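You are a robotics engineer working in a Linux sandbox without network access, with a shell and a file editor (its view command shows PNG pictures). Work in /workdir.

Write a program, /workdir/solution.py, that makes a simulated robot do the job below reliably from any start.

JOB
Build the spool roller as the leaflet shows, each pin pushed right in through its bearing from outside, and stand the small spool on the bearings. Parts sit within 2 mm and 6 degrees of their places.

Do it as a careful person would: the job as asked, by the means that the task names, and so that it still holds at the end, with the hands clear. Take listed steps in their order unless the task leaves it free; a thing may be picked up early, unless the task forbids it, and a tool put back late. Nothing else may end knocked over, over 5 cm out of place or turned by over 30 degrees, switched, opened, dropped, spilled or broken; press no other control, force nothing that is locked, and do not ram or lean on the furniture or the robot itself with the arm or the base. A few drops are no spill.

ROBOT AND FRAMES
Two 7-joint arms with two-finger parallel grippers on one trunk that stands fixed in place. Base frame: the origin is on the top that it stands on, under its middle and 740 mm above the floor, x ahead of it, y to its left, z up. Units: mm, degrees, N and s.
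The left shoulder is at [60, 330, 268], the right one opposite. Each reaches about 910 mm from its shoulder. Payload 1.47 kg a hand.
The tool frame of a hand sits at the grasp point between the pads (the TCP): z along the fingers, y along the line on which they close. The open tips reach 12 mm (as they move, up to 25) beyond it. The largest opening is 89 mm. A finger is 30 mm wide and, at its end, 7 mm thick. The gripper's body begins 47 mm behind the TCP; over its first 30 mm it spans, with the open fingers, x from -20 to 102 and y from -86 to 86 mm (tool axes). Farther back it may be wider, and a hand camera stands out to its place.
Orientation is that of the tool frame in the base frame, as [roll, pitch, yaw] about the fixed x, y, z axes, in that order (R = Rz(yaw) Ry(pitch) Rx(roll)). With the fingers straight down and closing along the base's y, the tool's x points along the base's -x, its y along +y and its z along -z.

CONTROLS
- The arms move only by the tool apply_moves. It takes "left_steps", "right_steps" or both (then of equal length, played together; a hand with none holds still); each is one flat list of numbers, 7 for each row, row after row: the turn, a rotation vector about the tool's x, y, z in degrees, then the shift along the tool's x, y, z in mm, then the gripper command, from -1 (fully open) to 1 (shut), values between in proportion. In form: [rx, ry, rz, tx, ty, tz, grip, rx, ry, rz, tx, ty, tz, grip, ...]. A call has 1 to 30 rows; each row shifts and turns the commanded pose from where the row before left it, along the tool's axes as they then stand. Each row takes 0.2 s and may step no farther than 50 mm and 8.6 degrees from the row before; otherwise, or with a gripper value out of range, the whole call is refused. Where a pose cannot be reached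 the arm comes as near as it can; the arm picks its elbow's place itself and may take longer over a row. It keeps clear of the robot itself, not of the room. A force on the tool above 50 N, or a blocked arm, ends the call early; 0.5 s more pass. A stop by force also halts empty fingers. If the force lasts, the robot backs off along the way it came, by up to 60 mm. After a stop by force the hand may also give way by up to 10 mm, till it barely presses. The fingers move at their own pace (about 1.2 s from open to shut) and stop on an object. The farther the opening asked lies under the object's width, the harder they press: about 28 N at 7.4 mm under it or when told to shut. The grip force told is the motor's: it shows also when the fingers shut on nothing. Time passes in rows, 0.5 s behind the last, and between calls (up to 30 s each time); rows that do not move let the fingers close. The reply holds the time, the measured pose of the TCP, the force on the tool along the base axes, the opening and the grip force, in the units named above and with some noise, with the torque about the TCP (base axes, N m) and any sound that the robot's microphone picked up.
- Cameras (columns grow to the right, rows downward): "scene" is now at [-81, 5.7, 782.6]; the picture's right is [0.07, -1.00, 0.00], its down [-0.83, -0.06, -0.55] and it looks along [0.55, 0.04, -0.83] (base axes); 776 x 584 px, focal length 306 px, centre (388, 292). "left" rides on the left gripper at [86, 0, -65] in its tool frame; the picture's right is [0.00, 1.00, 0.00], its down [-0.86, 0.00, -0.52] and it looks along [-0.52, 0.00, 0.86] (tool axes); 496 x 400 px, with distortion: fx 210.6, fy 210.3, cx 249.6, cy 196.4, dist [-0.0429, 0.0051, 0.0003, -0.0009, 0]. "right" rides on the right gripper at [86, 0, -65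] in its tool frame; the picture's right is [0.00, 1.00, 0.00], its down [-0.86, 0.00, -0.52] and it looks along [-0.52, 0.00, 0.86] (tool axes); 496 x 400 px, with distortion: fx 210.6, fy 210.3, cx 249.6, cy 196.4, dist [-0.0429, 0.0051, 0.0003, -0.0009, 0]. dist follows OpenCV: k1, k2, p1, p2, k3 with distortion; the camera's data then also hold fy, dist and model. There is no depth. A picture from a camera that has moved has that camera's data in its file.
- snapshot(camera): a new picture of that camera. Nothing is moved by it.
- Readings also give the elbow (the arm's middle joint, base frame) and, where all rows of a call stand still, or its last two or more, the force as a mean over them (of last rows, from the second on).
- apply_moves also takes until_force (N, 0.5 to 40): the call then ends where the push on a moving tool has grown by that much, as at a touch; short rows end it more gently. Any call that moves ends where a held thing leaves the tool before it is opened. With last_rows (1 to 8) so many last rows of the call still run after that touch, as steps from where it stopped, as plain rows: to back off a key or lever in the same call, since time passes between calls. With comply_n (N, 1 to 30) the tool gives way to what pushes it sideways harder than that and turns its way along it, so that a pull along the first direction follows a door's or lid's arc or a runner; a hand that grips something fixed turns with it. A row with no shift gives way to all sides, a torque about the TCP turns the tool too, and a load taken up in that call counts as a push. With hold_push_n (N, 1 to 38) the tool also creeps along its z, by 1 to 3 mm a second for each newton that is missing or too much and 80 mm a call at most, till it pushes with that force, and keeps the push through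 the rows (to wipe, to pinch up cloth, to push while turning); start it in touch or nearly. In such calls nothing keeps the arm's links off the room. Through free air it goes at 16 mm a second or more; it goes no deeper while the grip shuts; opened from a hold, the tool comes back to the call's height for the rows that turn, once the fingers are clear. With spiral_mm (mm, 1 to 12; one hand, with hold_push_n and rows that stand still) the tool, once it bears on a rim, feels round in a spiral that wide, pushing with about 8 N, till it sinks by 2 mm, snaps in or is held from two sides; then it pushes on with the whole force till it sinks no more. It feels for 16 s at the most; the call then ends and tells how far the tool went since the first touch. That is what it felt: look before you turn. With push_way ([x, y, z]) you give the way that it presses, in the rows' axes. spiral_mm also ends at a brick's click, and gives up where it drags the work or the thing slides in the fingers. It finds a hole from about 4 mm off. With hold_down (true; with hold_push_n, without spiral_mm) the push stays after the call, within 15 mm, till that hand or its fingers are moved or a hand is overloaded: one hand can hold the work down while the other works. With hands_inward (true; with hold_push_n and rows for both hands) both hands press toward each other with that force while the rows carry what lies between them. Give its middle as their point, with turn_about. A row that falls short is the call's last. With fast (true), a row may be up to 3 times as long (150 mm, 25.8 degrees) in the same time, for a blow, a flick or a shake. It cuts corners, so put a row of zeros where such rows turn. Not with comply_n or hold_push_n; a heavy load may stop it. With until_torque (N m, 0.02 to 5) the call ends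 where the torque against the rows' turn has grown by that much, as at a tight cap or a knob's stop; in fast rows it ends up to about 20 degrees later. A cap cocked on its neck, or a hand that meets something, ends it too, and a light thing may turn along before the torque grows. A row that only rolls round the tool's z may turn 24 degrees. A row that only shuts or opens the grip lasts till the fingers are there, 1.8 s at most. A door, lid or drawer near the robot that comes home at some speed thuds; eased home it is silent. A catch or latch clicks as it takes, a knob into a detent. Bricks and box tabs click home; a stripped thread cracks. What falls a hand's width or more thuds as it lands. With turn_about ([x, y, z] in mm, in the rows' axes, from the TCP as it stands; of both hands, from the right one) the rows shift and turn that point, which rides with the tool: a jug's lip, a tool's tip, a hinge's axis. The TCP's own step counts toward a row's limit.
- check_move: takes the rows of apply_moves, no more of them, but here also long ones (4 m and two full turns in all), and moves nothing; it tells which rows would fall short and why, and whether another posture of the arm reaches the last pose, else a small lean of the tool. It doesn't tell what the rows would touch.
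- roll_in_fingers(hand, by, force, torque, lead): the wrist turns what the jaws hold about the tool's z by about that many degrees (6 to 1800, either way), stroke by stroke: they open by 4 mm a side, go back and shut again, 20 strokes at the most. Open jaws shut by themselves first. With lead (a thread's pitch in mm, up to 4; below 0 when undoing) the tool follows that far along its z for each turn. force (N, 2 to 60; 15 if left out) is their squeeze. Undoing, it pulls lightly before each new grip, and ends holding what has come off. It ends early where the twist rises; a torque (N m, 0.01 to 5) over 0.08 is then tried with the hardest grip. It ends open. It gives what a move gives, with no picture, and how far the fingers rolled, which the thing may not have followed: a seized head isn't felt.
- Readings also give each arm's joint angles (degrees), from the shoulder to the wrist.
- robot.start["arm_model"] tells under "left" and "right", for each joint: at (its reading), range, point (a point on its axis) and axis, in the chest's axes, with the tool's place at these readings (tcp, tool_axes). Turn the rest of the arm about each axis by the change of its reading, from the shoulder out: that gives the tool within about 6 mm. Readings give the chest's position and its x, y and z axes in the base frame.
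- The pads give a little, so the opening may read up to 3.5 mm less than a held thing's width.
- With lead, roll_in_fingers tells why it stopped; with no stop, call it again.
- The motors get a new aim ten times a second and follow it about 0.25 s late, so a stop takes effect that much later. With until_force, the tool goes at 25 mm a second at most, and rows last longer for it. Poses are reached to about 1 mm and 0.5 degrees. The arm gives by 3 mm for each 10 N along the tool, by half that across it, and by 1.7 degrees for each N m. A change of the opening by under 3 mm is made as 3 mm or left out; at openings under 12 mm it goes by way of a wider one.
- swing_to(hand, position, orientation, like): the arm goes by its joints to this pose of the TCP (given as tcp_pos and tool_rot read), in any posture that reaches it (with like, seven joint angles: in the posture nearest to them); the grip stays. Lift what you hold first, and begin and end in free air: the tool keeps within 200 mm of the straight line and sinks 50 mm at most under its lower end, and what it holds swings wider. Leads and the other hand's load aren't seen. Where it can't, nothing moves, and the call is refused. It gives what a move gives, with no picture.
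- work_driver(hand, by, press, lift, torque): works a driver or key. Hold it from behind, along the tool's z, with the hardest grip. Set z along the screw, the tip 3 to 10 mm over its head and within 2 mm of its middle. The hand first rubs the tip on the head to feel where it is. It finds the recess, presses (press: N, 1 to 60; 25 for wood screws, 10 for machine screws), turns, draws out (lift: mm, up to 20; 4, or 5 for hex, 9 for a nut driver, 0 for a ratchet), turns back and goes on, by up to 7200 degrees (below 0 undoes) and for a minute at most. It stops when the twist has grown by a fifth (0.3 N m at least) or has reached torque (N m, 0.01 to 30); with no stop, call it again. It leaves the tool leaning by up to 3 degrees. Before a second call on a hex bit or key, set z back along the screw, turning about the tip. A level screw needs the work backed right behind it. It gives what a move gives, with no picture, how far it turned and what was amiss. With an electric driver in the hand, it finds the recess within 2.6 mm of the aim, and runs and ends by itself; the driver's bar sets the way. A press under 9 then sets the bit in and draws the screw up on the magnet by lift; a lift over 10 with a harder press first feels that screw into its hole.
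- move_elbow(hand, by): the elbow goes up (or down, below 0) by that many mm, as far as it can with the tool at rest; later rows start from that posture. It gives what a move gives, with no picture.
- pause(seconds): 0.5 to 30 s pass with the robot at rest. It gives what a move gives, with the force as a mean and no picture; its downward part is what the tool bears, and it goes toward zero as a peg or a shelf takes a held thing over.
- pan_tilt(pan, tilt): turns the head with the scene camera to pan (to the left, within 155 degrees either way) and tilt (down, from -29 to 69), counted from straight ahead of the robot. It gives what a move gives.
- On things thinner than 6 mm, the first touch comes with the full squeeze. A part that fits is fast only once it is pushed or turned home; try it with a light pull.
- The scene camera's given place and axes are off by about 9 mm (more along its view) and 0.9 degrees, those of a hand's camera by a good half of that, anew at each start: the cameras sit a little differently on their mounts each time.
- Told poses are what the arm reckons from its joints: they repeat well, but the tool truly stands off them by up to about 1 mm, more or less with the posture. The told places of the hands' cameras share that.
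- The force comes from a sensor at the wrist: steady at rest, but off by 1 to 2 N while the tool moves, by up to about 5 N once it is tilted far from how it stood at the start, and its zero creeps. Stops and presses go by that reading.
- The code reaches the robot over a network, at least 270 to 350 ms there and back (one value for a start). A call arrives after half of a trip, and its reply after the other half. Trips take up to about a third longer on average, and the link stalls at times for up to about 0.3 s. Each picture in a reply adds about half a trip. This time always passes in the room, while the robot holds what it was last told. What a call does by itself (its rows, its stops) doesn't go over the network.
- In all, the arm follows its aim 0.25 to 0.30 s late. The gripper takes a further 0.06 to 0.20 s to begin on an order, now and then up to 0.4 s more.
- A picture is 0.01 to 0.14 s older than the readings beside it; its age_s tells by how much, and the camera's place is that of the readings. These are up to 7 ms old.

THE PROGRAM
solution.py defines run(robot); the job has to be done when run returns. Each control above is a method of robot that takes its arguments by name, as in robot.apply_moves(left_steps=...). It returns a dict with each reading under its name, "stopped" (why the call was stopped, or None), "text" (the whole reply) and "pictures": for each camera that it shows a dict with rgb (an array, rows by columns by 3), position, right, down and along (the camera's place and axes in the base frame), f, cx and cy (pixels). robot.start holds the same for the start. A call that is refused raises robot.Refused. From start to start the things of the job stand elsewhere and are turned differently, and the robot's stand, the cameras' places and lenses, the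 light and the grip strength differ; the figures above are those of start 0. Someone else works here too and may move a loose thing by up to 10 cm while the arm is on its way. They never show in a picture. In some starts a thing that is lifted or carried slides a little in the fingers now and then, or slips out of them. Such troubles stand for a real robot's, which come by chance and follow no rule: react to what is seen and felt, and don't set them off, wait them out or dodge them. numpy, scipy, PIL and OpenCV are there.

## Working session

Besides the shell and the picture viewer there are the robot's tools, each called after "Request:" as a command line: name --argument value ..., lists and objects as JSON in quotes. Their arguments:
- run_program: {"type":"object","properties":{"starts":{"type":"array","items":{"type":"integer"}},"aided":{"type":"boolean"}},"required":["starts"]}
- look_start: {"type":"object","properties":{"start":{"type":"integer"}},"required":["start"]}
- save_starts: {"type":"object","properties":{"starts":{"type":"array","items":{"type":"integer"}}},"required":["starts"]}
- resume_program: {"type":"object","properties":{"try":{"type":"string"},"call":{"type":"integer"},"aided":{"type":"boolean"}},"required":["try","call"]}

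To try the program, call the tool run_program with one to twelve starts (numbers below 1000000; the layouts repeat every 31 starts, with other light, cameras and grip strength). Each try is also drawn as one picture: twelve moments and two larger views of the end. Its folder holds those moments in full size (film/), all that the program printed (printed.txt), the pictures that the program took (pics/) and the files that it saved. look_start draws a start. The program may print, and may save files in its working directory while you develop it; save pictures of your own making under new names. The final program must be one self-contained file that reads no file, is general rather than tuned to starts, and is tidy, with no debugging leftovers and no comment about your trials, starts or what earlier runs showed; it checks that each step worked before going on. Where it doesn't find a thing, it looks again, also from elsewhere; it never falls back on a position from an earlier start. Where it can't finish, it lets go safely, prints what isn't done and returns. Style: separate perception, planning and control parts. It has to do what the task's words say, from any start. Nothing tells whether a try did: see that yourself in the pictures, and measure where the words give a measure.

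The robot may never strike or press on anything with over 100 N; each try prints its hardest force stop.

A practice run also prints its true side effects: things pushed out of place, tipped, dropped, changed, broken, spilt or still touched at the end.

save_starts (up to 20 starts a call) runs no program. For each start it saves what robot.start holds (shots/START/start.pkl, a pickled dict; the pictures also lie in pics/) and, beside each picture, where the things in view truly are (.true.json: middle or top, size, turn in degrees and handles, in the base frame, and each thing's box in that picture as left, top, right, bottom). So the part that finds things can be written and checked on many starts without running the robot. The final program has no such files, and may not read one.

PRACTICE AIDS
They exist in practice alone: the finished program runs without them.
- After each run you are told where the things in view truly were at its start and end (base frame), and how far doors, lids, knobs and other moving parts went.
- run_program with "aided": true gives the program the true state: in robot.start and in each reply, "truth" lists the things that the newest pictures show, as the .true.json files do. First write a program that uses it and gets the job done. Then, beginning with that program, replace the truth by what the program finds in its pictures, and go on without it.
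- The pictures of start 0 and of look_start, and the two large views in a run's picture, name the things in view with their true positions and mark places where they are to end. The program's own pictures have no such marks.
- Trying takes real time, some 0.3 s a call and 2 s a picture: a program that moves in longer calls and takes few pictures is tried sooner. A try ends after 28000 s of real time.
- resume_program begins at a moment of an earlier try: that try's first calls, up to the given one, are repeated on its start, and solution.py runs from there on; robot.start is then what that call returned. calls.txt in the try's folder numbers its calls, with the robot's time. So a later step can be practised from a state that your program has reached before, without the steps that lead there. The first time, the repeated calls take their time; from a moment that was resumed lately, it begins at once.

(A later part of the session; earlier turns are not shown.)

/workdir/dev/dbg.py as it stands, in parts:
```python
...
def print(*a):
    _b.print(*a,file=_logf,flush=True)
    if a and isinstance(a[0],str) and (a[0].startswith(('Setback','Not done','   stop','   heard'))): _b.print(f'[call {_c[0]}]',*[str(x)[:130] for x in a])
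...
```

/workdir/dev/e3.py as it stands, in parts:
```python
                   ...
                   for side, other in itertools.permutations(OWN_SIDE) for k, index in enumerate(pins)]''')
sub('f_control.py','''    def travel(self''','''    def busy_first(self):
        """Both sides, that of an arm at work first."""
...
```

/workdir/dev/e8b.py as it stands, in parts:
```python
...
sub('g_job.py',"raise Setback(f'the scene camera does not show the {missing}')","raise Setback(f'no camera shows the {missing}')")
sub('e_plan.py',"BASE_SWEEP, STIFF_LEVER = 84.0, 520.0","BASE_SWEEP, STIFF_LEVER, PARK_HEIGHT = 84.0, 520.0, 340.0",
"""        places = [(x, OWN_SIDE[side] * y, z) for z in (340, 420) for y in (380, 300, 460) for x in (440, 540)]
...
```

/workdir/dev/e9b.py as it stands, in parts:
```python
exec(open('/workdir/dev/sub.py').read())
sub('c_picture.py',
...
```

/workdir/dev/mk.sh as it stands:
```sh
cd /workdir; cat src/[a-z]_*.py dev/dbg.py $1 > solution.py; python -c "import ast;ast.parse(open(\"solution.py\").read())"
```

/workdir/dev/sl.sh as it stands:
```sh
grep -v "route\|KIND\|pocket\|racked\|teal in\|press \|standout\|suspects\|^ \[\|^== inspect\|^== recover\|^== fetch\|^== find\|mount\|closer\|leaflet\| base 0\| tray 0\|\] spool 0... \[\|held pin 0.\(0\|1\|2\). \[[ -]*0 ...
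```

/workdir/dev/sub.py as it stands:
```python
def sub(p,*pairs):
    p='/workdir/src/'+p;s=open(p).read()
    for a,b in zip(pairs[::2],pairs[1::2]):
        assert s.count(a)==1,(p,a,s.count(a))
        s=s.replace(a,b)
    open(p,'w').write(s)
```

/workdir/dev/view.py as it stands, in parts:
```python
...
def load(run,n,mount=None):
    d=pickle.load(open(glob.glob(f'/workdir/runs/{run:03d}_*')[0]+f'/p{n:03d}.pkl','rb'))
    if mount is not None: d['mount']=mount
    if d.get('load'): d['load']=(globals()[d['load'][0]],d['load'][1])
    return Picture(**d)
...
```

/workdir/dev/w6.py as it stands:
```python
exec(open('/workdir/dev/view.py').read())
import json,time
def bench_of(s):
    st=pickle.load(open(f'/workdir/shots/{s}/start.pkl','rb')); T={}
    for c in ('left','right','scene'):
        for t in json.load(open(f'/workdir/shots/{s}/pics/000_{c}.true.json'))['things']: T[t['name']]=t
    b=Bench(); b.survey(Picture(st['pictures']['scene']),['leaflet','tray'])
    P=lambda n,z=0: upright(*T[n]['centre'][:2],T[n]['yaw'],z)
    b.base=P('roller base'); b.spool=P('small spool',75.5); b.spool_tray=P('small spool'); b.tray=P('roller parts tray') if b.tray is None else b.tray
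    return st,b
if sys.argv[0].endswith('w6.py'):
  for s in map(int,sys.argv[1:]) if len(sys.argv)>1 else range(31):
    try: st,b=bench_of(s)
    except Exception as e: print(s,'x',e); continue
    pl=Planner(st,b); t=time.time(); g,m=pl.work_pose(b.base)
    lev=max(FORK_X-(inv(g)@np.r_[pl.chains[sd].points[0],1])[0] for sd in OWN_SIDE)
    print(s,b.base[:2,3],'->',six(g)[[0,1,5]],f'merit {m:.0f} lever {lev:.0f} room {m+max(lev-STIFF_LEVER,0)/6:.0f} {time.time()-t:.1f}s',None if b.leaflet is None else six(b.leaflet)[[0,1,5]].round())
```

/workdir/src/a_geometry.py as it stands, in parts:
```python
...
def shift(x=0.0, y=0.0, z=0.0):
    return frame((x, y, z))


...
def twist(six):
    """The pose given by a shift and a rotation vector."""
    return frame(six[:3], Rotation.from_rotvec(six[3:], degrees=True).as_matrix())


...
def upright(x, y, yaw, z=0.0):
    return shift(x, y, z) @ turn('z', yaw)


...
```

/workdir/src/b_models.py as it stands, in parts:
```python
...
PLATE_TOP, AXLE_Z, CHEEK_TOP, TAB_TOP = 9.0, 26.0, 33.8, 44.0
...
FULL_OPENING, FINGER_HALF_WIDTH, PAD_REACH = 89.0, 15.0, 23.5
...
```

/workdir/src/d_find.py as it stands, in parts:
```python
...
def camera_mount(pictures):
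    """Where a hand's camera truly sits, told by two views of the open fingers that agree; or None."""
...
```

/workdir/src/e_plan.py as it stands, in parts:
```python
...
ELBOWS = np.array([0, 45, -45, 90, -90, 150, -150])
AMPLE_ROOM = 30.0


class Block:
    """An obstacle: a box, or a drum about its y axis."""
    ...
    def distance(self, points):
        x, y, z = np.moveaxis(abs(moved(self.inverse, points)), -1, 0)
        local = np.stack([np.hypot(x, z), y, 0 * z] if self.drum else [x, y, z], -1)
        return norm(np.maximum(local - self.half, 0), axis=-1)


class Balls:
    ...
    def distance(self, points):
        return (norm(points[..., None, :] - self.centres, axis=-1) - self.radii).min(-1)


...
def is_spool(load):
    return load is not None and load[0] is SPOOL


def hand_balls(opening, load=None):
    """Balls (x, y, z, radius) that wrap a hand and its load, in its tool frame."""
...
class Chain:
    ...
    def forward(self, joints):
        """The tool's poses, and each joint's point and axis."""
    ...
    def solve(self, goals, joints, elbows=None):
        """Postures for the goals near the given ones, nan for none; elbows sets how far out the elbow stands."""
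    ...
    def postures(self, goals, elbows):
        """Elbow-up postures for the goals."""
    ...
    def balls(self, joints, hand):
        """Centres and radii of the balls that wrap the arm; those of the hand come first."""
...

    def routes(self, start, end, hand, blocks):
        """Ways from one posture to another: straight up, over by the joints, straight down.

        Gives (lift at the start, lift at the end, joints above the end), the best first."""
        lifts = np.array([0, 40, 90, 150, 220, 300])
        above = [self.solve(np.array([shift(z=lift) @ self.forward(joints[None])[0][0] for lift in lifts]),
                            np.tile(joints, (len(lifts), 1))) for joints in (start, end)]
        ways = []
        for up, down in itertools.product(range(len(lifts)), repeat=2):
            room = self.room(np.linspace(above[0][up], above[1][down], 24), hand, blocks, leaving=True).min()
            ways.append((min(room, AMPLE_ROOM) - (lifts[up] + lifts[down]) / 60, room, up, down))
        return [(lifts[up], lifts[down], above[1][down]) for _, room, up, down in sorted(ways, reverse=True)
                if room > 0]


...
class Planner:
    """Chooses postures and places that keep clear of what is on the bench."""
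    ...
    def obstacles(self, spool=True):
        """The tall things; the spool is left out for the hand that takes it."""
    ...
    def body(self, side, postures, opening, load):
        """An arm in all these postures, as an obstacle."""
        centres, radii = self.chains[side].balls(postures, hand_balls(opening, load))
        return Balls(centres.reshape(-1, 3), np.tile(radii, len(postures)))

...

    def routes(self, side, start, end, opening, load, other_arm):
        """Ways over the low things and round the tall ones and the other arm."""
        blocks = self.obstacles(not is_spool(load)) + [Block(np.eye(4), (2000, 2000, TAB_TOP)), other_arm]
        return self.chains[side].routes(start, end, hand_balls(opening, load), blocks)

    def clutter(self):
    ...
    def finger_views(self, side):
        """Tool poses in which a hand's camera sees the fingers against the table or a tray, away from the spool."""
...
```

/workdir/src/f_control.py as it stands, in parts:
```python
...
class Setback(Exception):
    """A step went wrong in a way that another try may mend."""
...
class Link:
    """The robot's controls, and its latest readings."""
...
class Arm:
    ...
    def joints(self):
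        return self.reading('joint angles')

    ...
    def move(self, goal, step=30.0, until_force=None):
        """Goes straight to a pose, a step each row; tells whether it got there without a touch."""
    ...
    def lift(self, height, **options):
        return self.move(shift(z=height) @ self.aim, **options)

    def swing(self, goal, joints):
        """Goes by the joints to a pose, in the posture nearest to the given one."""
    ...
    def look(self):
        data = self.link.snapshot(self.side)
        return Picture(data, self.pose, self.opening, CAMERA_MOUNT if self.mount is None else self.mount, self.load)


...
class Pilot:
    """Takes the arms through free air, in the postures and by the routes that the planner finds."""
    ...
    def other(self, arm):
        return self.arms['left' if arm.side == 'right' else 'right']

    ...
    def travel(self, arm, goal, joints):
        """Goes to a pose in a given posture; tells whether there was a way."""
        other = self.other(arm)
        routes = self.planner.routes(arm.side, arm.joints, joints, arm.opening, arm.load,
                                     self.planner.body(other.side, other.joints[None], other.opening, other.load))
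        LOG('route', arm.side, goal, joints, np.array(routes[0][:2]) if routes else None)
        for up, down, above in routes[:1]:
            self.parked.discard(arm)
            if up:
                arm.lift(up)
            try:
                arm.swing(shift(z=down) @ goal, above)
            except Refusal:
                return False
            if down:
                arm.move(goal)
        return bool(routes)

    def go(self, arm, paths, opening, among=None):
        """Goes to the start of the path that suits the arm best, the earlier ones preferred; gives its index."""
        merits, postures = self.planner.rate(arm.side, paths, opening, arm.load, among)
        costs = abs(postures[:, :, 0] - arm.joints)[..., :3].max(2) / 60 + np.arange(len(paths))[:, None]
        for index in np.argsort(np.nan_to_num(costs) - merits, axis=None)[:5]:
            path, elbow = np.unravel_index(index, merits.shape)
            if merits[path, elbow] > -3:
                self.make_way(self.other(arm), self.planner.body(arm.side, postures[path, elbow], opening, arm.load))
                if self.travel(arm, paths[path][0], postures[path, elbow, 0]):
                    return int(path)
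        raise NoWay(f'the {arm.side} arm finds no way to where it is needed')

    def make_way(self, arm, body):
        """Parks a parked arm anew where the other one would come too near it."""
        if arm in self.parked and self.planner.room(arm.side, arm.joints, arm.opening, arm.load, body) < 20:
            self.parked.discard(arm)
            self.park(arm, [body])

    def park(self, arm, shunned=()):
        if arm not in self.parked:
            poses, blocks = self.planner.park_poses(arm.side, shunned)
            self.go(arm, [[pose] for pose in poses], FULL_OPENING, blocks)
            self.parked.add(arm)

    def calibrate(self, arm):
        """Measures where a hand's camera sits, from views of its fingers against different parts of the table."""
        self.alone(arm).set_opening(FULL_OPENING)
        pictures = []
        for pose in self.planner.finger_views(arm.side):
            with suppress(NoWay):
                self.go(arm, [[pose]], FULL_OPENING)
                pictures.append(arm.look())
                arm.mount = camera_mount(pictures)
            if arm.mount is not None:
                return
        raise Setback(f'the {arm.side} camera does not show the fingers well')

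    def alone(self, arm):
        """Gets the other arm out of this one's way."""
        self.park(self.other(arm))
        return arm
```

```bash
cd /workdir; python - <<'E'
import pickle,glob,re
for s,name in ((7,'small spool tray'),(7,'small spool'),(6,'leaflet'),(13,'leaflet')):
    out=[]
    for f in sorted(glob.glob(f'runs/050_start{s}/t0*.pkl')):
        for t in pickle.load(open(f,'rb')):
            if t['name']==name: out.append(f"{f[-7:-4]}:{t['centre'][:2]} {t['yaw']}")
    print(s,name,*out,sep=' | ')
E
for s in 7 6 13; do echo --- $s; sed -n '/injected/,/held again/p' runs/050_start$s/log.txt | sed 's/  */ /g' | cut -c1-150; done; grep -h refused runs/050_start*/log.txt | cut -c1-260 | sed 's/[-0-9.]\+/N/g' | sort | uniq -c
```

```text
7 | small spool tray | 002:[491.0, 305.0] 100.0 | 004:[491.0, 305.0] 100.0 | 005:[491.0, 305.0] 100.0 | 006:[491.0, 305.0] 100.0 | 007:[491.0, 305.0] 100.0 | 008:[491.0, 305.0] 100.0 | 009:[491.0, 305.0] 100.0 | 010:[491.0, 305.0] 100.0 | 011:[484.0, 479.0] 39.0 | 012:[484.0, 479.0] 39.0 | 013:[484.0, 479.0] 39.0 | 014:[484.0, 479.0] 39.0
7 | small spool | 002:[491.0, 305.0] 100.0 | 003:[491.0, 305.0] 100.0 | 004:[491.0, 305.0] 100.0 | 005:[491.0, 305.0] 100.0 | 006:[491.0, 305.0] 100.0 | 007:[491.0, 305.0] 100.0 | 008:[491.0, 305.0] 100.0 | 009:[491.0, 305.0] 100.0 | 010:[491.0, 305.0] 100.0 | 011:[361.0, 60.0] -63.0 | 012:[361.0, 60.0] -63.0 | 013:[361.0, 60.0] -63.0 | 014:[622.0, 37.0] 0.0
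6 | leaflet | 002:[233.0, 262.0] 46.0 | 003:[233.0, 262.0] 46.0 | 004:[233.0, 262.0] 46.0 | 005:[233.0, 262.0] 46.0 | 006:[233.0, 262.0] 46.0 | 007:[233.0, 262.0] 46.0 | 008:[233.0, 262.0] 46.0 | 009:[233.0, 262.0] 46.0 | 010:[233.0, 262.0] 46.0 | 011:[233.0, 262.0] 46.0 | 012:[222.0, 265.0] 49.0 | 013:[222.0, 265.0] 49.0 | 014:[222.0, 265.0] 49.0
13 | leaflet | 003:[202.0, -45.0] 94.0 | 004:[202.0, -45.0] 94.0 | 007:[209.0, -33.0] 95.0 | 008:[209.0, -33.0] 95.0 | 009:[209.0, -33.0] 95.0 | 010:[209.0, -33.0] 95.0 | 011:[209.0, -33.0] 95.0 | 012:[209.0, -33.0] 95.0 | 013:[209.0, -33.0] 95.0
--- 7
Setback injected spool drop [440. 165. 229.]
Setback: the left hand has lost what it held.
== recover [] t 104.7 call 53
== survey [] t 109.2 call 55
 [p10] route left [440. 300. 340. 180. 0. 0.] [ 4.48 -18.91 0.02 117.64 0.01 81.27 4.52] [0 0]
 [p11] base 0.90 [449.38 21.67 0. 0. 0. 14.03]
 [p11] spool 0.64 [379.17 64.67 23. 89.52 -10.93 -10.93]
== fetch_spool [] t 114.4 call 59
== raise_spool t 114.4 call 59
 [p11] route right [355.93 39.58 190. 147.45 103.24 0. ] [ 51.14 3.01 0.18 119.89 -0.02 57.1 -18.67] [0 0]
 [p12] route right [ 376.45 95.96 190. 103.24 -147.45 -0. ] [ 53.35 13.45 0.05 106.51 -0.02 60.04 163.41] [0 0]
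 [p13] fallen 0.72 [362.58 58.95 47.56] [-0.34 0.12 0.93] [0.71 0.71 0.72 0.7 0.41 0.45 0.44 0.41]
 truth [([361.0, 60.0, 47.0], -63.0, 158)]
 [p13] holds 80 41.58 right [ 0. 19. 45. 90. 0. 0.] 49.00 False 0.00 57.00
 [p13] route right [373.24 49.95 137.4 137.74 85.7 18.72] [ 41.6 9.06 16.58 124.34 -32.65 47.22 16.64] [0 0]
 [p13] grasp [-0.09 -0.13 1.2 -0.08 -0. -0.01] 47.70 [0.1 0. 0.3]
== put_down [] t 147.0 call 71
 [p13] route right [620.1 17.26 175. 0. 127.28 127.28] [ 38.87 50.17 -36.54 97.32 118. 101.6 134.93] [90 90]
 [p13] route right [620. 35. 217. 0. 180. 0.] [ 33.09 44.25 0.04 54.8 -0.04 80.95 -146.88] [300 0]
 [p14] SPOOL_KIND 0.84 0.89 [ 621.75 35.66 70.1 0.01 -0.29 -179.89]
 [p14] grasp [-0.05 -0.21 0.4 0.31 -0.09 0.11] 45.90 [0.4 0.7 0.2]
Setback none: spool is held again
--- 6
Setback injected spool drop [609. 236. 229.]
Setback: the left hand has lost what it held.
== recover [] t 107.3 call 57
== survey [] t 112.0 call 59
 [p11] route left [540. 380. 340. 180. 0. 0.] [ 76.38 10.13 -88.89 97.52 10.22 82.41 -13.86] [0 0]
 [p12] base 0.93 [432.24 32.81 0. 0. 0. 15.13]
 [p12] spool 0.85 [488.12 286. 23. 90. 0. -0. ]
== fetch_spool [] t 117.3 call 63
== raise_spool t 117.3 call 63
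 [p12] route left [510.22 278.68 190. 103.24 147.45 0. ] [ 99.43 9.27 -95.31 124.11 11.01 57.24 108.04] [0 0]
 [p13] route left [ 510.22 335.06 190. 103.24 -147.45 -0. ] [ 95.6 9.3 -98.59 124.73 10.97 57.16 -119.11] [0 0]
 [p14] fallen 0.77 [495.74 311. 24.89] [0.04 0.03 1. ] [0.77 0.76 0.76 0.76 0.76 0.76 0.75 0.72]
 truth [([496.0, 311.0, 23.0], 54.0, 0)]
 [p14] holds 52 42.83 left [ 0. 19. 45. 90. 0. 0.] 49.00 False 0.00 57.00
 [p14] route left [517.19 272.26 104.29 174.77 37.86 -3.66] [ 50.65 13.59 -45.19 126.47 15.75 46.85 19.45] [0 0]
 [p14] grasp [ 0.07 -0.09 -0.65 0.1 0.04 -0.37] 48.40 [-0.8 0.1 1.8]
== put_down [] t 148.6 call 75
 [p14] route left [ 460.27 -140.21 175. 69.28 69.28 69.28] [ 58.88 33.96 13.13 113.95 -110.84 85.03 -123.17] [40 40]
 [p14] route left [ 480. -140. 217. 127.28 127.28 0. ] [ 48.23 33.04 -0.01 73.2 0.01 73.76 138.21] [220 0]
 [p15] SPOOL_KIND 0.82 0.89 [ 480.85 -135.88 69.7 0.08 0.13 91.73]
 [p15] grasp [ 0.15 0.05 -0.2 -0.03 -0.27 -0.27] 46.00 [ 0.5 -0.1 -0.1]
Setback none: spool is held again
--- 13
Setback injected spool drop [510. 122. 235.]
Setback: the left hand has lost what it held.
== recover [] t 101.4 call 53
== survey [] t 106.3 call 55
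 [p10] route left [440. 380. 340. 180. 0. 0.] [ -7.48 -18.45 -0. 117.25 0.01 81.21 -7.47] [0 0]
 [p11] base 0.92 [531.3 -26.3 0. 0. 0. 1.19]
 [p11] spool 0.76 [384.75 254.79 23. 88.58 18.73 18.73]
== fetch_spool [] t 111.6 call 59
== raise_spool t 111.6 call 59
 [p11] route right [361.15 207.57 190. 147.45 103.24 0. ] [60.72 30.45 0.02 81.68 -0.01 67.88 -9.28] [0 0]
 [p12] route right [ 361.15 263.95 190. 147.45 -103.24 -0. ] [ 63.1 43.21 0.02 60.98 -0.02 75.82 133.09] [0 0]
 [p13] fallen 0.96 [371.77 229.09 30.64] [-0.09 -0.05 0.99] [0.96 0.95 0.96 0.95 0.96 0.95 0.95 0.95]
 truth [([371.0, 229.0, 31.0], 61.0, 7)]
 [p13] holds 144 42.61 right [ 0. 19. 45. 90. 0. 0.] 49.00 False 0.00 57.00
 [p13] route right [ 365.75 180.32 107.14 -177.09 -2.05 -8.1 ] [ 58.61 27.85 1.54 101.34 -5.34 45.93 62.15] [0 0]
 [p13] grasp [-0.12 -0.2 -0.65 0.14 -0.17 -0.09] 48.10 [-0.3 -0.4 3.7]
== put_down [] t 141.5 call 71
 [p13] route right [ 641.2 -189.15 175. 41.77 100.84 100.84] [ 20.81 25.08 -23.77 130.7 133.76 78.72 115.55] [90 90]
 [p13] route right [ 655. -175. 217. 68.88 166.3 0. ] [ 14.59 29.4 0.02 78.86 -0.02 71.75 -120.41] [150 0]
 [p14] SPOOL_KIND 0.77 0.82 [ 658.17 -178.17 69.09 -0. -0.01 135.86]
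 [p14] grasp [ 0.66 0.3 0.39 -0.19 0.2 0.16] 46.10 [-0.3 -0.8 0.4]
Setback none: spool is held again
     10    refused swing_to was refused: it found no way there; nothing moved
```

View /workdir/runs/050_start7/film.png

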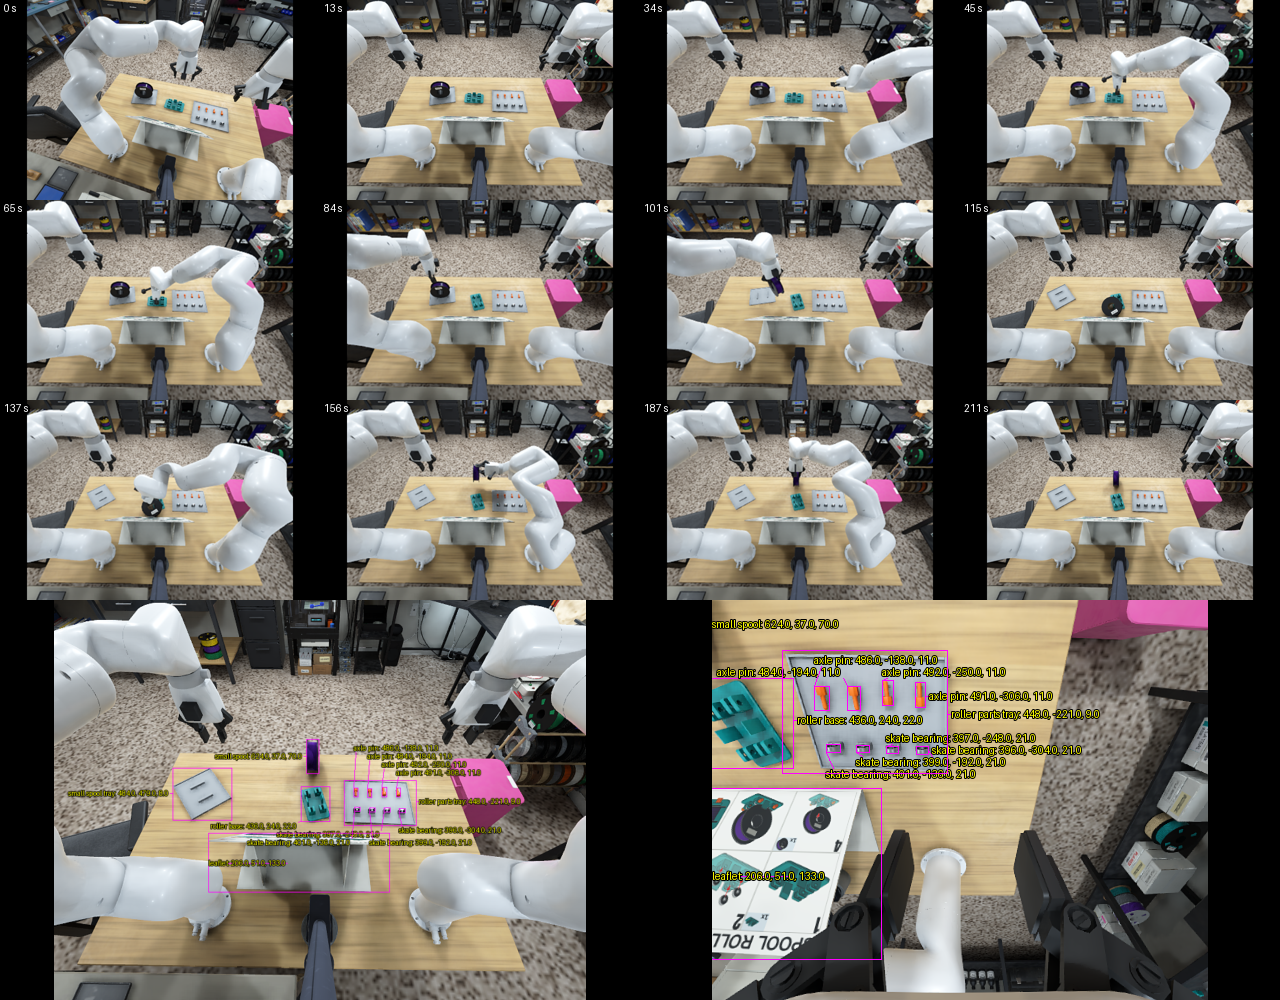

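```bash
cd /workdir; head -32 runs/050_start13/log.txt | sed 's/  */ /g' | cut -c1-170; python - <<'E'
import pickle,glob,re
for d in sorted(glob.glob('runs/0[345]*_start*')):
    out=[];last=None
    for f in sorted(glob.glob(d+'/t[0-9]*.pkl')):
        for t in pickle.load(open(f,'rb')):
            if t['name']=='leaflet':
                c=(*t['centre'][:2],t['yaw'])
                if last is None or max(abs(a-b) for a,b in zip(c,last))>1.5: out.append(f"{f[-7:-4]}:{c}"); last=c
    if len(out)>1: print(d,*out)
E
head -20 runs/050_start13/calls.txt
```

```text
 [p1] leaflet 0.80 [208.54 -28.54 0. 0. 0. 94.52]
== survey [] t 0.0 call 0
 [p1] route left [440. 380. 340. 180. 0. 0.] [ -7.48 -18.45 -0. 117.25 0.01 81.21 -7.47] [0 0]
 [p1] route right [ 440. -380. 340. 180. 0. 0.] [ -7.49 -18.41 -0. 117.21 -0. 81.21 -7.51] [0 0]
 [p2] leaflet 0.80 [208.54 -28.08 0. 0. 0. 94.72]
 [p2] base 0.98 [531.25 -24.11 0. 0. 0. 69.55]
 [p2] spool 0.71 [459.38 289.12 75.5 0. 0. 118.9 ]
 [p2] tray 0.95 [ 486.56 -300.31 0. 0. 0. 77.64]
 [p2] route left [571.96 -80. 130. 151.23 -40.52 62.64] [ 41.62 28.95 -10.53 106.34 -94.28 -1.91 99.56] [0 0]
 [p3] mount 0.89 [ 3.62 -0.25 -1.74 -0.07 0.02 0.38]
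 [p3] route left [ 580. -100. 130. 166.3 -0. 68.88] [ 37.02 32.17 9.82 100.36 -74.68 35.88 103.29] [0 0]
 [p4] mount 0.89 [ 3.62 -0.25 -1.74 -0.07 0.02 0.38]
 [p4] mount 0.91 [ 3.63 -0.24 -1.78 -0.08 -0.02 0.34]
 [p4] route left [440. 380. 340. 180. 0. 0.] [ -7.48 -18.45 -0. 117.25 0.01 81.21 -7.47] [0 0]
 [p4] route right [ 531.96 -370. 130. -151.23 -40.52 -62.64] [-100.27 8.19 91.58 143.38 87.29 19.71 -121.98] [0 0]
 [p5] mount 0.94 [ 1.68 -0.3 -11.98 -0.28 -0.24 -0.14]
 [p5] route right [ 580. -350. 130. 166.3 -0. 68.88] [ 1.49 10.47 -7.39 149.69 -11.77 -25.47 7.49] [0 0]
 [p6] mount 0.94 [ 1.68 -0.3 -11.98 -0.28 -0.24 -0.14]
 [p6] mount 0.94 [ 1.7 -0.32 -12.02 -0.31 -0.23 -0.18]
 [p6] route right [520.77 -52.22 115. 147.85 102.66 0. ] [ 31.06 20.33 0.02 110.03 -0.01 49.64 -38.48] [40 0]
 [p7] BASE_KIND 0.77 0.99 [517.91 -43.15 0.1 0.22 0.01 68.49]
 [p7] route right [506.91 -71.06 115. 148.79 101.3 0. ] [ 30.06 16.69 0.02 115.35 -0.01 47.96 -38.42] [0 0]
 [p8] BASE_KIND 0.79 0.99 [517.99 -43.29 -0.04 0.2 0.06 68.44]
 [p8] work pose -inf 29.95 [517.99 -43.29 0. 0. 0. 0. ]
== move_base [[-68.44265145830492]] t 49.8 call 25
 [p8] route right [ 518.1 -43.38 96.96 -148.68 -101.12 0.09] [ 32.04 22.44 -0.09 110.19 0.3 47.43 -36.7 ] [ 0 40]
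 [p9] BASE_KIND 0.78 0.99 [517.78 -43.57 -0.17 0.17 0.04 68.45]
 [p9] grasp [ 0.1 0.1 -0.07 -0.05 -0.06 0.25] 61.90 [-0.2 -0.5 1.6]
== fetch_spool [] t 74.0 call 40
 [p9] route right [ 440. -300. 340. 180. 0. 0.] [ 4.51 -18.82 -0. 117.57 -0. 81.26 4.49] [40 0]
 [p9] route left [446.04 270.09 222.5 91.49 155.01 0. ] [ 8.83 -14.61 -0.01 133.14 0.01 61.47 127.74] [0 0]
 [p10] SPOOL_KIND 0.78 0.89 [451.27 265.66 74.31 -0.04 -0.1 119.06]
runs/049_start2 004:(203.0, 36.0, 95.0) 017:(196.0, 35.0, 97.0) 019:(187.0, 33.0, 100.0) 021:(190.0, 32.0, 100.0) 025:(156.0, 36.0, 95.0)
runs/049_start5 003:(181.0, -31.0, 90.0) 014:(166.0, -35.0, 93.0)
runs/050_start13 003:(202.0, -45.0, 94.0) 007:(209.0, -33.0, 95.0)
runs/050_start3 003:(217.0, 31.0, 91.0) 011:(203.0, 28.0, 95.0)
runs/050_start6 002:(233.0, 262.0, 46.0) 012:(222.0, 265.0, 49.0)
runs/050_start7 003:(209.0, 50.0, 89.0) 011:(206.0, 51.0, 90.0)
1 6.6 s swing_to
2 10.3 s swing_to
3 11.6 s pan_tilt
4 12.9 s pause
5 13.2 s snapshot
6 22.0 s swing_to
7 23.3 s pause
8 23.6 s snapshot
9 25.8 s swing_to
10 27.1 s pause
11 27.3 s snapshot
12 30.8 s swing_to
13 34.2 s swing_to
14 35.5 s pause
15 35.8 s snapshot
16 39.6 s swing_to
17 40.9 s pause
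18 41.1 s snapshot
19 42.7 s apply_moves
20 45.2 s swing_to
```

View /workdir/runs/050_start13/film.png

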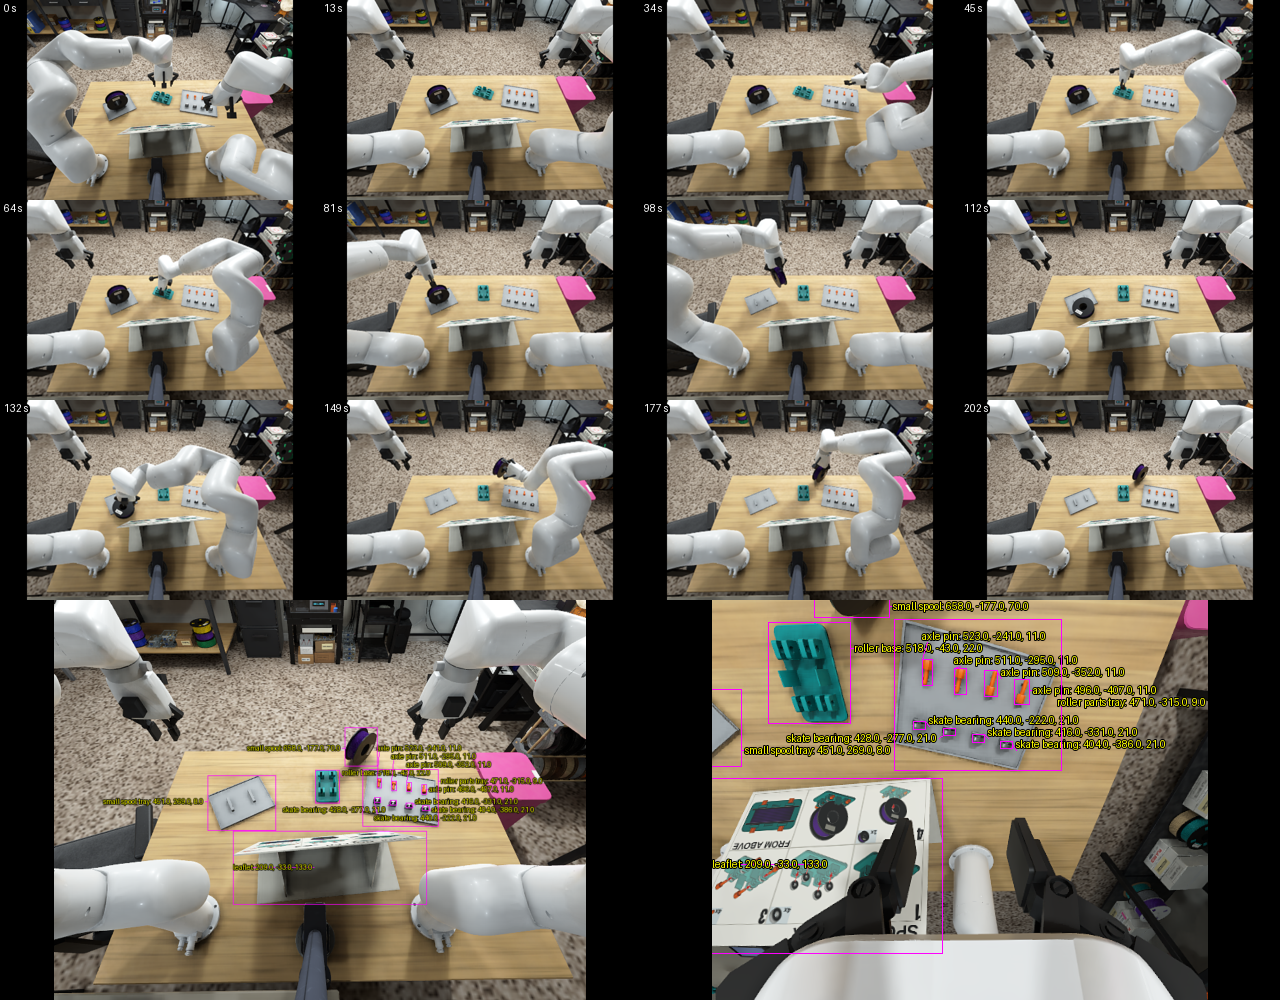

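```bash
cd /workdir; grep "route" runs/044_start13/log.txt | head -9 | sed 's/  */ /g'; cat > dev/t52.py <<'E'
exec(open('/workdir/dev/w6.py').read().split("if sys.argv[0]")[0])
st,b=bench_of(13); pl=Planner(st,b); ch=pl.chains['right']
Q=np.array([[-7.49,-18.41,0,117.21,0,81.21,-7.51],[-100.27,8.19,91.58,143.38,87.29,19.71,-121.98],[1.49,10.47,-7.39,149.69,-11.77,-25.47,7.49],[31.06,20.33,0.02,110.03,-0.01,49.64,-38.48]])
for name,L in (('thought',upright(208.5,-28,94.7)),('true',upright(202,-45,94))):
    b.leaflet=L
    for a,c in zip(Q,Q[1:]):
        q=np.linspace(a,c,24); cs,r=ch.balls(q,hand_balls(89)); g=np.array([k.distance(cs)-r for k in pl.obstacles(False)[1:]]).min(0)
        print(name,'min gap',g.min().round(),'step,ball',np.unravel_index(g.argmin(),g.shape),'of',len(r),g.min(1).round())
print(st['right_joint angles'],st['left_joint angles'])
E
python dev/t52.py; grep -o "leaflet middle[^;]*" -h runs/0[34]*/result*.txt 2>/dev/null | head -2
```

```text
 [p1] route left [440. 380. 340. 180. 0. 0.] [ -7.48 -18.45 -0. 117.25 0.01 81.21 -7.47] [0 0]
 [p1] route right [ 440. -380. 340. 180. 0. 0.] [ -7.49 -18.41 -0. 117.21 -0. 81.21 -7.51] [0 0]
 [p2] route left [571.96 -80. 130. 151.23 -40.52 62.64] [ 41.62 28.95 -10.53 106.34 -94.28 -1.91 99.56] [0 0]
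 [p3] route left [ 580. -100. 130. 166.3 -0. 68.88] [ 37.02 32.17 9.82 100.36 -74.68 35.88 103.29] [0 0]
 [p4] route left [440. 380. 340. 180. 0. 0.] [ -7.48 -18.45 -0. 117.25 0.01 81.21 -7.47] [0 0]
 [p4] route right [ 531.96 -370. 130. -151.23 -40.52 -62.64] [ 79.53 10.24 -91.96 143.52 94.9 36.7 -121.49] [0 0]
 [p5] route right [ 580. -350. 130. 166.3 -0. 68.88] [ 1.49 10.47 -7.39 149.69 -11.77 -25.47 7.49] [ 0 220]
 [p6] route right [520.78 -52.12 115. 148.11 102.29 0. ] [ 31.07 20.34 0.02 110.01 -0.01 49.65 -38.18] [40 0]
 [p7] route right [506.83 -71.05 115. 148.83 101.24 0. ] [ 30.07 16.68 0.02 115.37 -0.01 47.95 -38.38] [0 0]
thought min gap 2.0 step,ball (np.int64(11), np.int64(14)) of 24 [39. 34. 29. 24. 19. 15. 12.  8.  6.  4.  3.  2.  3.  4.  6.  9. 12. 16. 20. 25. 30. 35. 40. 46.]
thought min gap 2.0 step,ball (np.int64(11), np.int64(14)) of 24 [46. 40. 34. 28. 23. 18. 14. 10.  7.  4.  3.  2.  3.  4.  7. 10. 14. 18. 23. 28. 34. 39. 45. 51.]
thought min gap 51.0 step,ball (np.int64(0), np.int64(14)) of 24 [51. 53. 54. 56. 58. 60. 61. 63. 65. 66. 68. 70. 71. 73. 74. 75. 77. 78. 79. 80. 82. 83. 84. 86.]
true min gap -15.0 step,ball (np.int64(12), np.int64(14)) of 24 [ 29.  23.  18.  13.   8.   4.  -1.  -5.  -8. -11. -13. -15. -15. -14. -12. -10.  -6.  -3.   2.   6.  11.  16.  22.  27.]
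true min gap -15.0 step,ball (np.int64(10), np.int64(14)) of 24 [ 27.  21.  15.  10.   5.  -0.  -5.  -9. -12. -14. -15. -15. -13. -11.  -7.  -3.   2.   7.  12.  17.  23.  29.  35.  41.]
true min gap 41.0 step,ball (np.int64(0), np.int64(14)) of 24 [41. 42. 44. 46. 48. 49. 51. 53. 54. 56. 58. 60. 61. 63. 65. 66. 67. 68. 70. 71. 72. 74. 75. 76.]
[54.1, -67.7, -26.0, 151.6, -24.0, 93.5, -137.8] [34.9, 15.4, 9.2, 98.6, -2.6, 66.2, -135.1]
```

```bash
cd /workdir; cat > /tmp/e4.py <<'E'
exec(open('/workdir/dev/sub.py').read())
sub('e_plan.py',
'''    def routes(self, start, end, hand, blocks):
        """Ways from one posture to another: straight up, over by the joints, straight down.

        Gives (lift at the start, lift at the end, joints above the end), the best first."""
''','''    def route(self, start, end, hand, blocks):
        """The best way from one posture to another: straight up, over by the joints, straight down."""
''',
'''        ways = []
        for up, down in itertools.product(range(len(lifts)), repeat=2):
            room = self.room(np.linspace(above[0][up], above[1][down], 24), hand, blocks, leaving=True).min()
            ways.append((min(room, AMPLE_ROOM) - (lifts[up] + lifts[down]) / 60, room, up, down))
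        return [(lifts[up], lifts[down], above[1][down]) for _, room, up, down in sorted(ways, reverse=True)
                if room > 0]
''','''        routes = []
        for (up, first), (down, last) in itertools.product(zip(lifts, above[0]), zip(lifts, above[1])):
            room = self.room(np.linspace(first, last, 24), hand, blocks, leaving=True).min()
            routes.append(Route(up, down, last, min(room, AMPLE_ROOM)))
        return max(routes, key=lambda route: (route.room > 0, route.room - (route.up + route.down) / 60))
''',
'''AMPLE_ROOM = 30.0
''','''AMPLE_ROOM = 30.0
# A way through free air: the lifts at its start and its end, the joints above its end, and the room that it has.
Route = namedtuple('Route', 'up down joints room')
''',
'''    def routes(self, side, start, end, opening, load, other_arm):
        """Ways over the low things and round the tall ones and the other arm."""
        blocks = self.obstacles(not is_spool(load)) + [Block(np.eye(4), (2000, 2000, TAB_TOP)), other_arm]
        return self.chains[side].routes(start, end, hand_balls(opening, load), blocks)
''','''    def route(self, side, start, end, opening, load, shunned=()):
        """The way over the low things, and round the tall ones and any more obstacles."""
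        blocks = [*self.obstacles(not is_spool(load)), Block(np.eye(4), (2000, 2000, TAB_TOP)), *shunned]
        return self.chains[side].route(start, end, hand_balls(opening, load), blocks)
''')
sub('f_control.py',
'''        routes = self.planner.routes(arm.side, arm.joints, joints, arm.opening, arm.load,
                                     self.planner.body(other.side, other.joints[None], other.opening, other.load))
        LOG('route', arm.side, goal, joints, np.array(routes[0][:2]) if routes else None)
        for up, down, above in routes[:1]:
            self.parked.discard(arm)
            if up:
                arm.lift(up)
            try:
                arm.swing(shift(z=down) @ goal, above)
            except Refusal:
                return False
            if down:
                arm.move(goal)
        return bool(routes)
''','''        route = self.planner.route(arm.side, arm.joints, joints, arm.opening, arm.load,
                                   [self.planner.body(other.side, other.joints[None], other.opening, other.load)])
        LOG('route', arm.side, goal, joints, np.array(route[:2]), 'room', route.room)
        if route.room <= 0:
            return False
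        self.parked.discard(arm)
        if route.up:
            arm.lift(route.up)
        try:
            arm.swing(shift(z=route.down) @ goal, route.joints)
        except Refusal:
            return False
        if route.down:
            arm.move(goal)
        return True
''',
'''        costs = abs(postures[:, :, 0] - arm.joints)[..., :3].max(2) / 60 + np.arange(len(paths))[:, None]
        for index in np.argsort(np.nan_to_num(costs) - merits, axis=None)[:5]:
            path, elbow = np.unravel_index(index, merits.shape)
            if merits[path, elbow] > -3:
                self.make_way(self.other(arm), self.planner.body(arm.side, postures[path, elbow], opening, arm.load))
                if self.travel(arm, paths[path][0], postures[path, elbow, 0]):
                    return int(path)
''','''        costs = abs(postures[:, :, 0] - arm.joints)[..., :3].max(2) / 60 + np.arange(len(paths))[:, None] - merits
        choices = sorted(zip(*np.nonzero(merits > -3)), key=lambda choice: costs[choice])[:10]
        for choice in choices:
            costs[choice] -= self.planner.route(arm.side, arm.joints, postures[choice][0], arm.opening, arm.load).room
        for path, elbow in sorted(choices, key=lambda choice: costs[choice]):
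            LOG('go', merits[path, elbow], choices.index((path, elbow)))
            self.make_way(self.other(arm), self.planner.body(arm.side, postures[path, elbow], opening, arm.load))
            if self.travel(arm, paths[path][0], postures[path, elbow, 0]):
                return int(path)
''',
'''        pictures = []
        for pose in self.planner.finger_views(arm.side):
            with suppress(NoWay):
                self.go(arm, [[pose]], FULL_OPENING)
                pictures.append(arm.look())
                arm.mount = camera_mount(pictures)
            if arm.mount is not None:
                return
        raise Setback(f'the {arm.side} camera does not show the fingers well')
''','''        pictures, views = [], [[pose] for pose in self.planner.finger_views(arm.side)]
        while arm.mount is None:
            if not views:
                raise Setback(f'the {arm.side} camera does not show the fingers well')
            del views[self.go(arm, views, FULL_OPENING)]
            pictures.append(arm.look())
            arm.mount = camera_mount(pictures)
''')
E
python /tmp/e4.py; cat > dev/t53.py <<'E'
exec(open('/workdir/dev/w6.py').read().split("if sys.argv[0]")[0])
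# dry run of the first moves with a stand-in robot: parks and two calibration views a side
class Fake:
    Refused=KeyError
    def __init__(s,st): s.start=dict(st); s.r=dict(st); s.r['stopped']=None
    def set(s,side,q):
        T=s.pl.chains[side].forward(q[None])[0][0]
        s.r=dict(s.r); s.r[f'{side}_joint angles']=q; s.r[f'{side}_tcp_pos']=T[:3,3]; s.r[f'{side}_tool_rot']=Rotation.from_matrix(T[:3,:3]).as_euler('xyz',degrees=True); return s.r
    def swing_to(s,hand,position,orientation,like): return s.set(hand,np.array(like))
    def apply_moves(s,**k):
        side='left' if 'left_steps' in k else 'right'; ch=s.pl.chains[side]; q=np.array(s.r[f'{side}_joint angles'],float)[None]; T=ch.forward(q)[0][0]
        for row in np.reshape(k[side+'_steps'],(-1,7)): T=T@twist(np.r_[row[3:6],row[:3]]); q=ch.solve(T[None],q)
        return s.set(side,q[0])
R=[]
def LOG(*a):
    if a[0]=='route': R.append(f'{a[-1]:.0f}')
    if a[0]=='go': R.append(f'(m{a[1]:.0f}#{a[2]})')
for s in range(31):
    try: st,b=bench_of(s)
    except Exception as e: continue
    if b.leaflet is None: continue
    f=Fake(st); f.pl=pl=Planner(st,b); pi=Pilot(Link(f),pl); R.clear(); t=time.time()
    try:
        for a in pi.arms.values(): pi.park(a)
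        for a in pi.arms.values():
            pi.alone(a); v=[[p] for p in pl.finger_views(a.side)]
            for _ in range(2): k=pi.go(a,v,89); del v[k]; R.append(f'v{k}')
    except Setback as e: R.append(str(e))
    print(s,*R,f'{time.time()-t:.1f}s')
E
OMP_NUM_THREADS=1 timeout 570 python dev/t53.py
```

```text
0 (m26#0) 30 (m30#0) 30 (m30#0) 30 v0 (m30#0) 30 v1 (m26#0) 30 (m30#0) 30 v0 (m30#0) 30 v0 3.8s
1 (m26#0) 30 (m30#0) 30 (m30#0) 30 v0 (m30#0) 30 v0 (m26#0) 30 (m30#0) 30 v0 (m30#0) 30 v0 4.0s
2 (m26#0) 30 (m30#0) 30 (m30#0) 30 v0 (m30#0) 30 v0 (m26#0) 30 (m30#0) 30 v0 (m30#0) 30 v1 3.9s
3 (m30#0) 30 (m30#0) 30 (m30#0) 30 v0 (m30#0) 30 v0 (m30#0) 30 (m30#0) 30 v0 (m29#0) 30 v0 3.8s
4 (m30#0) 30 (m30#0) 30 (m30#0) 30 v0 (m30#0) 30 v0 (m30#0) 30 (m30#0) 30 v0 (m30#0) 30 v0 3.7s
5 (m28#0) 28 (m26#0) 26 (m30#0) 30 v0 (m30#0) 30 v0 (m28#0) 28 (m30#0) 30 v6 (m25#0) 30 v2 3.7s
6 (m25#0) 30 (m30#0) 30 (m30#0) 30 v0 (m30#0) 30 v0 (m25#0) 30 (m30#0) 30 v0 (m30#0) 30 v0 3.7s
7 (m30#0) 30 (m30#0) 30 (m30#0) 30 v0 (m30#0) 30 v0 (m30#0) 30 (m30#0) 30 v0 (m30#0) 30 v0 3.6s
8 (m26#0) 30 (m30#0) 30 (m30#0) 30 v0 (m30#0) 30 v0 (m26#0) 30 (m30#0) 30 v0 (m30#0) 30 v2 3.8s
9 (m30#0) 30 (m30#0) 30 (m30#0) 30 v0 (m30#0) 30 v0 (m30#0) 30 (m30#0) 30 v0 (m30#0) 30 v0 3.7s
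10 (m26#0) 30 (m30#0) 30 (m30#0) 30 v0 (m30#0) 30 v0 (m26#0) 30 (m30#0) 30 v0 (m30#0) 30 v0 3.9s
12 (m26#0) 30 (m30#0) 30 (m30#0) 30 v0 (m30#0) 30 v0 (m26#0) 30 (m30#0) 30 v0 (m30#0) 30 v0 3.6s
13 (m30#0) 30 (m30#0) 30 (m30#0) 30 v0 (m30#0) 30 v0 (m30#0) 30 (m30#0) 30 v1 (m30#0) 30 v1 3.6s
14 (m30#0) 30 (m30#0) 30 (m30#0) 30 v0 (m30#0) 30 v0 (m30#0) 30 (m30#0) 30 v0 (m30#0) 30 v0 3.6s
15 (m25#0) 30 (m30#0) 30 (m30#0) 30 v0 (m30#0) 30 v0 (m25#0) 30 (m30#0) 30 v0 (m30#0) 30 v0 3.6s
16 (m25#0) 30 (m30#1) 30 (m30#0) 30 v0 (m30#0) 30 v0 (m25#0) 30 (m30#0) 30 v1 (m30#0) 30 v2 3.5s
17 (m30#0) 30 (m24#1) 30 (m30#0) 30 v0 (m30#0) 30 v0 (m30#0) 30 (m30#0) 30 v3 (m30#0) 30 v3 3.5s
18 (m26#0) 30 (m30#0) 30 (m30#0) 30 v0 (m30#0) 30 v0 (m26#0) 30 (m30#0) 30 v0 (m30#0) 30 v0 3.6s
19 (m26#0) 30 (m30#0) 30 (m30#0) 30 v0 (m30#0) 30 v0 (m26#0) 30 (m30#0) 30 v0 (m29#0) 30 v0 3.6s
20 (m30#0) 30 (m30#0) 30 (m30#0) 30 v0 (m30#0) 30 v0 (m30#0) 30 (m30#0) 30 v1 (m30#0) 30 v2 3.6s
21 (m30#0) 30 (m30#0) 30 (m30#0) 30 v0 (m30#0) 30 v0 (m30#0) 30 (m30#0) 30 v1 (m30#0) 30 v1 3.5s
22 (m25#1) 30 (m26#0) 30 (m30#0) 30 v0 (m30#0) 30 v0 (m25#0) 30 (m30#0) 30 v2 (m30#0) 30 v2 3.5s
23 (m30#0) 30 (m25#0) 30 (m30#0) 30 v0 (m30#0) 30 v0 (m30#0) 30 (m26#0) 30 v1 (m30#0) 30 v3 3.6s
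24 (m30#0) 30 (m30#0) 30 (m30#0) 30 v0 (m30#0) 30 v0 (m30#0) 30 (m30#0) 30 v1 (m30#0) 30 v1 3.7s
25 (m30#0) 30 (m30#0) 30 (m30#0) 30 v0 (m30#0) 30 v0 (m30#0) 30 (m30#0) 30 v0 (m30#0) 30 v1 3.6s
26 (m30#0) 30 (m30#0) 30 (m30#0) 30 v0 (m30#0) 30 v0 (m30#0) 30 (m30#0) 30 v0 (m30#0) 30 v2 3.5s
27 (m30#0) 30 (m30#0) 30 (m30#0) 30 v0 (m30#0) 30 v0 (m30#0) 30 (m30#0) 30 v0 (m29#0) 30 v0 3.6s
28 (m30#0) 30 (m30#0) 30 (m30#0) 30 v0 (m30#0) 30 v0 (m30#0) 30 (m30#0) 30 v0 (m30#0) 30 v0 3.5s
29 (m30#0) 30 (m30#0) 30 (m30#0) 30 v0 (m30#0) 30 v0 (m30#0) 30 (m30#0) 30 v0 (m30#0) 30 v0 3.6s
30 (m30#0) 30 (m30#0) 24 (m30#0) 30 v0 (m30#0) 30 v0 (m30#0) 30 (m30#0) 30 v1 (m30#0) 30 v2 3.6s
```

```bash
cd /workdir; cat dev/inj.py; grep -n "routes" dev/inj.py dev/dbg.py src/*; cp -r src bak/src_051; sh dev/mk.sh dev/inj.py
```

```text
# practice only: lets a carried small part go at a random point of a swing, to exercise the recovery
_inj=dict(rng=None,n=0,most=3,p=0.35)
def _inject():
    old_travel=Pilot.travel; old_swing=Arm.swing
    def let_go(arm,why):
        g=arm.grip
        arm.link.call('apply_moves',**{f'{arm.side}_steps':[0.,0,0,0,0,0,arm.grip_for(arm.opening+7)]})
        arm.link.call('apply_moves',**{f'{arm.side}_steps':[0.,0,0,0,0,0,g]})
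        _inj['n']+=1
        print('Setback injected drop',why,'PIN' if arm.load[0] is PIN else 'BEARING',arm.pose[:3,3].round())
        arm.check_load()
    def travel(self,arm,goal,joints):
        _inj['chain']=self.planner.chains[arm.side]; _inj['goal']=goal
        if _inj['rng'] is None and arm.load is not None: _inj['rng']=np.random.default_rng(int(abs(np.sum(self.planner.bench.base[:2,3]))*100)+SEED)
        _inj['now']=None
        if arm.load is not None and not is_spool(arm.load) and _inj['n']<_inj['most'] and _inj['rng'].random()<_inj['p']:
            _inj['now']=_inj['rng'].choice(['lift','mid','above','low'])
        if _inj['now']=='lift': let_go(arm,'lift')
        r=old_travel(self,arm,goal,joints)
        if _inj['now']=='above' and r: let_go(arm,'above')
        if _inj['now']=='low' and r:
            arm.lift(-20); let_go(arm,'low')
        return r
    def swing(self,goal,joints):
        if _inj.get('now')=='mid' and self.load is not None:
            _inj['now']=None
            q=self.joints+(joints-self.joints)*_inj['rng'].uniform(0.25,0.8)
            T=_inj['chain'].forward(q[None])[0][0]
            old_swing(self,T,q); let_go(self,'mid')
        return old_swing(self,goal,joints)
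    Pilot.travel,Arm.swing=travel,swing
SEED=1
_inject()
src/e_plan.py:4:# Planning: postures and routes
src/e_plan.py:149:        routes = []
src/e_plan.py:152:            routes.append(Route(up, down, last, min(room, AMPLE_ROOM)))
src/e_plan.py:153:        return max(routes, key=lambda route: (route.room > 0, route.room - (route.up + route.down) / 60))
src/f_control.py:153:    """Takes the arms through free air, in the postures and by the routes that the planner finds."""
```

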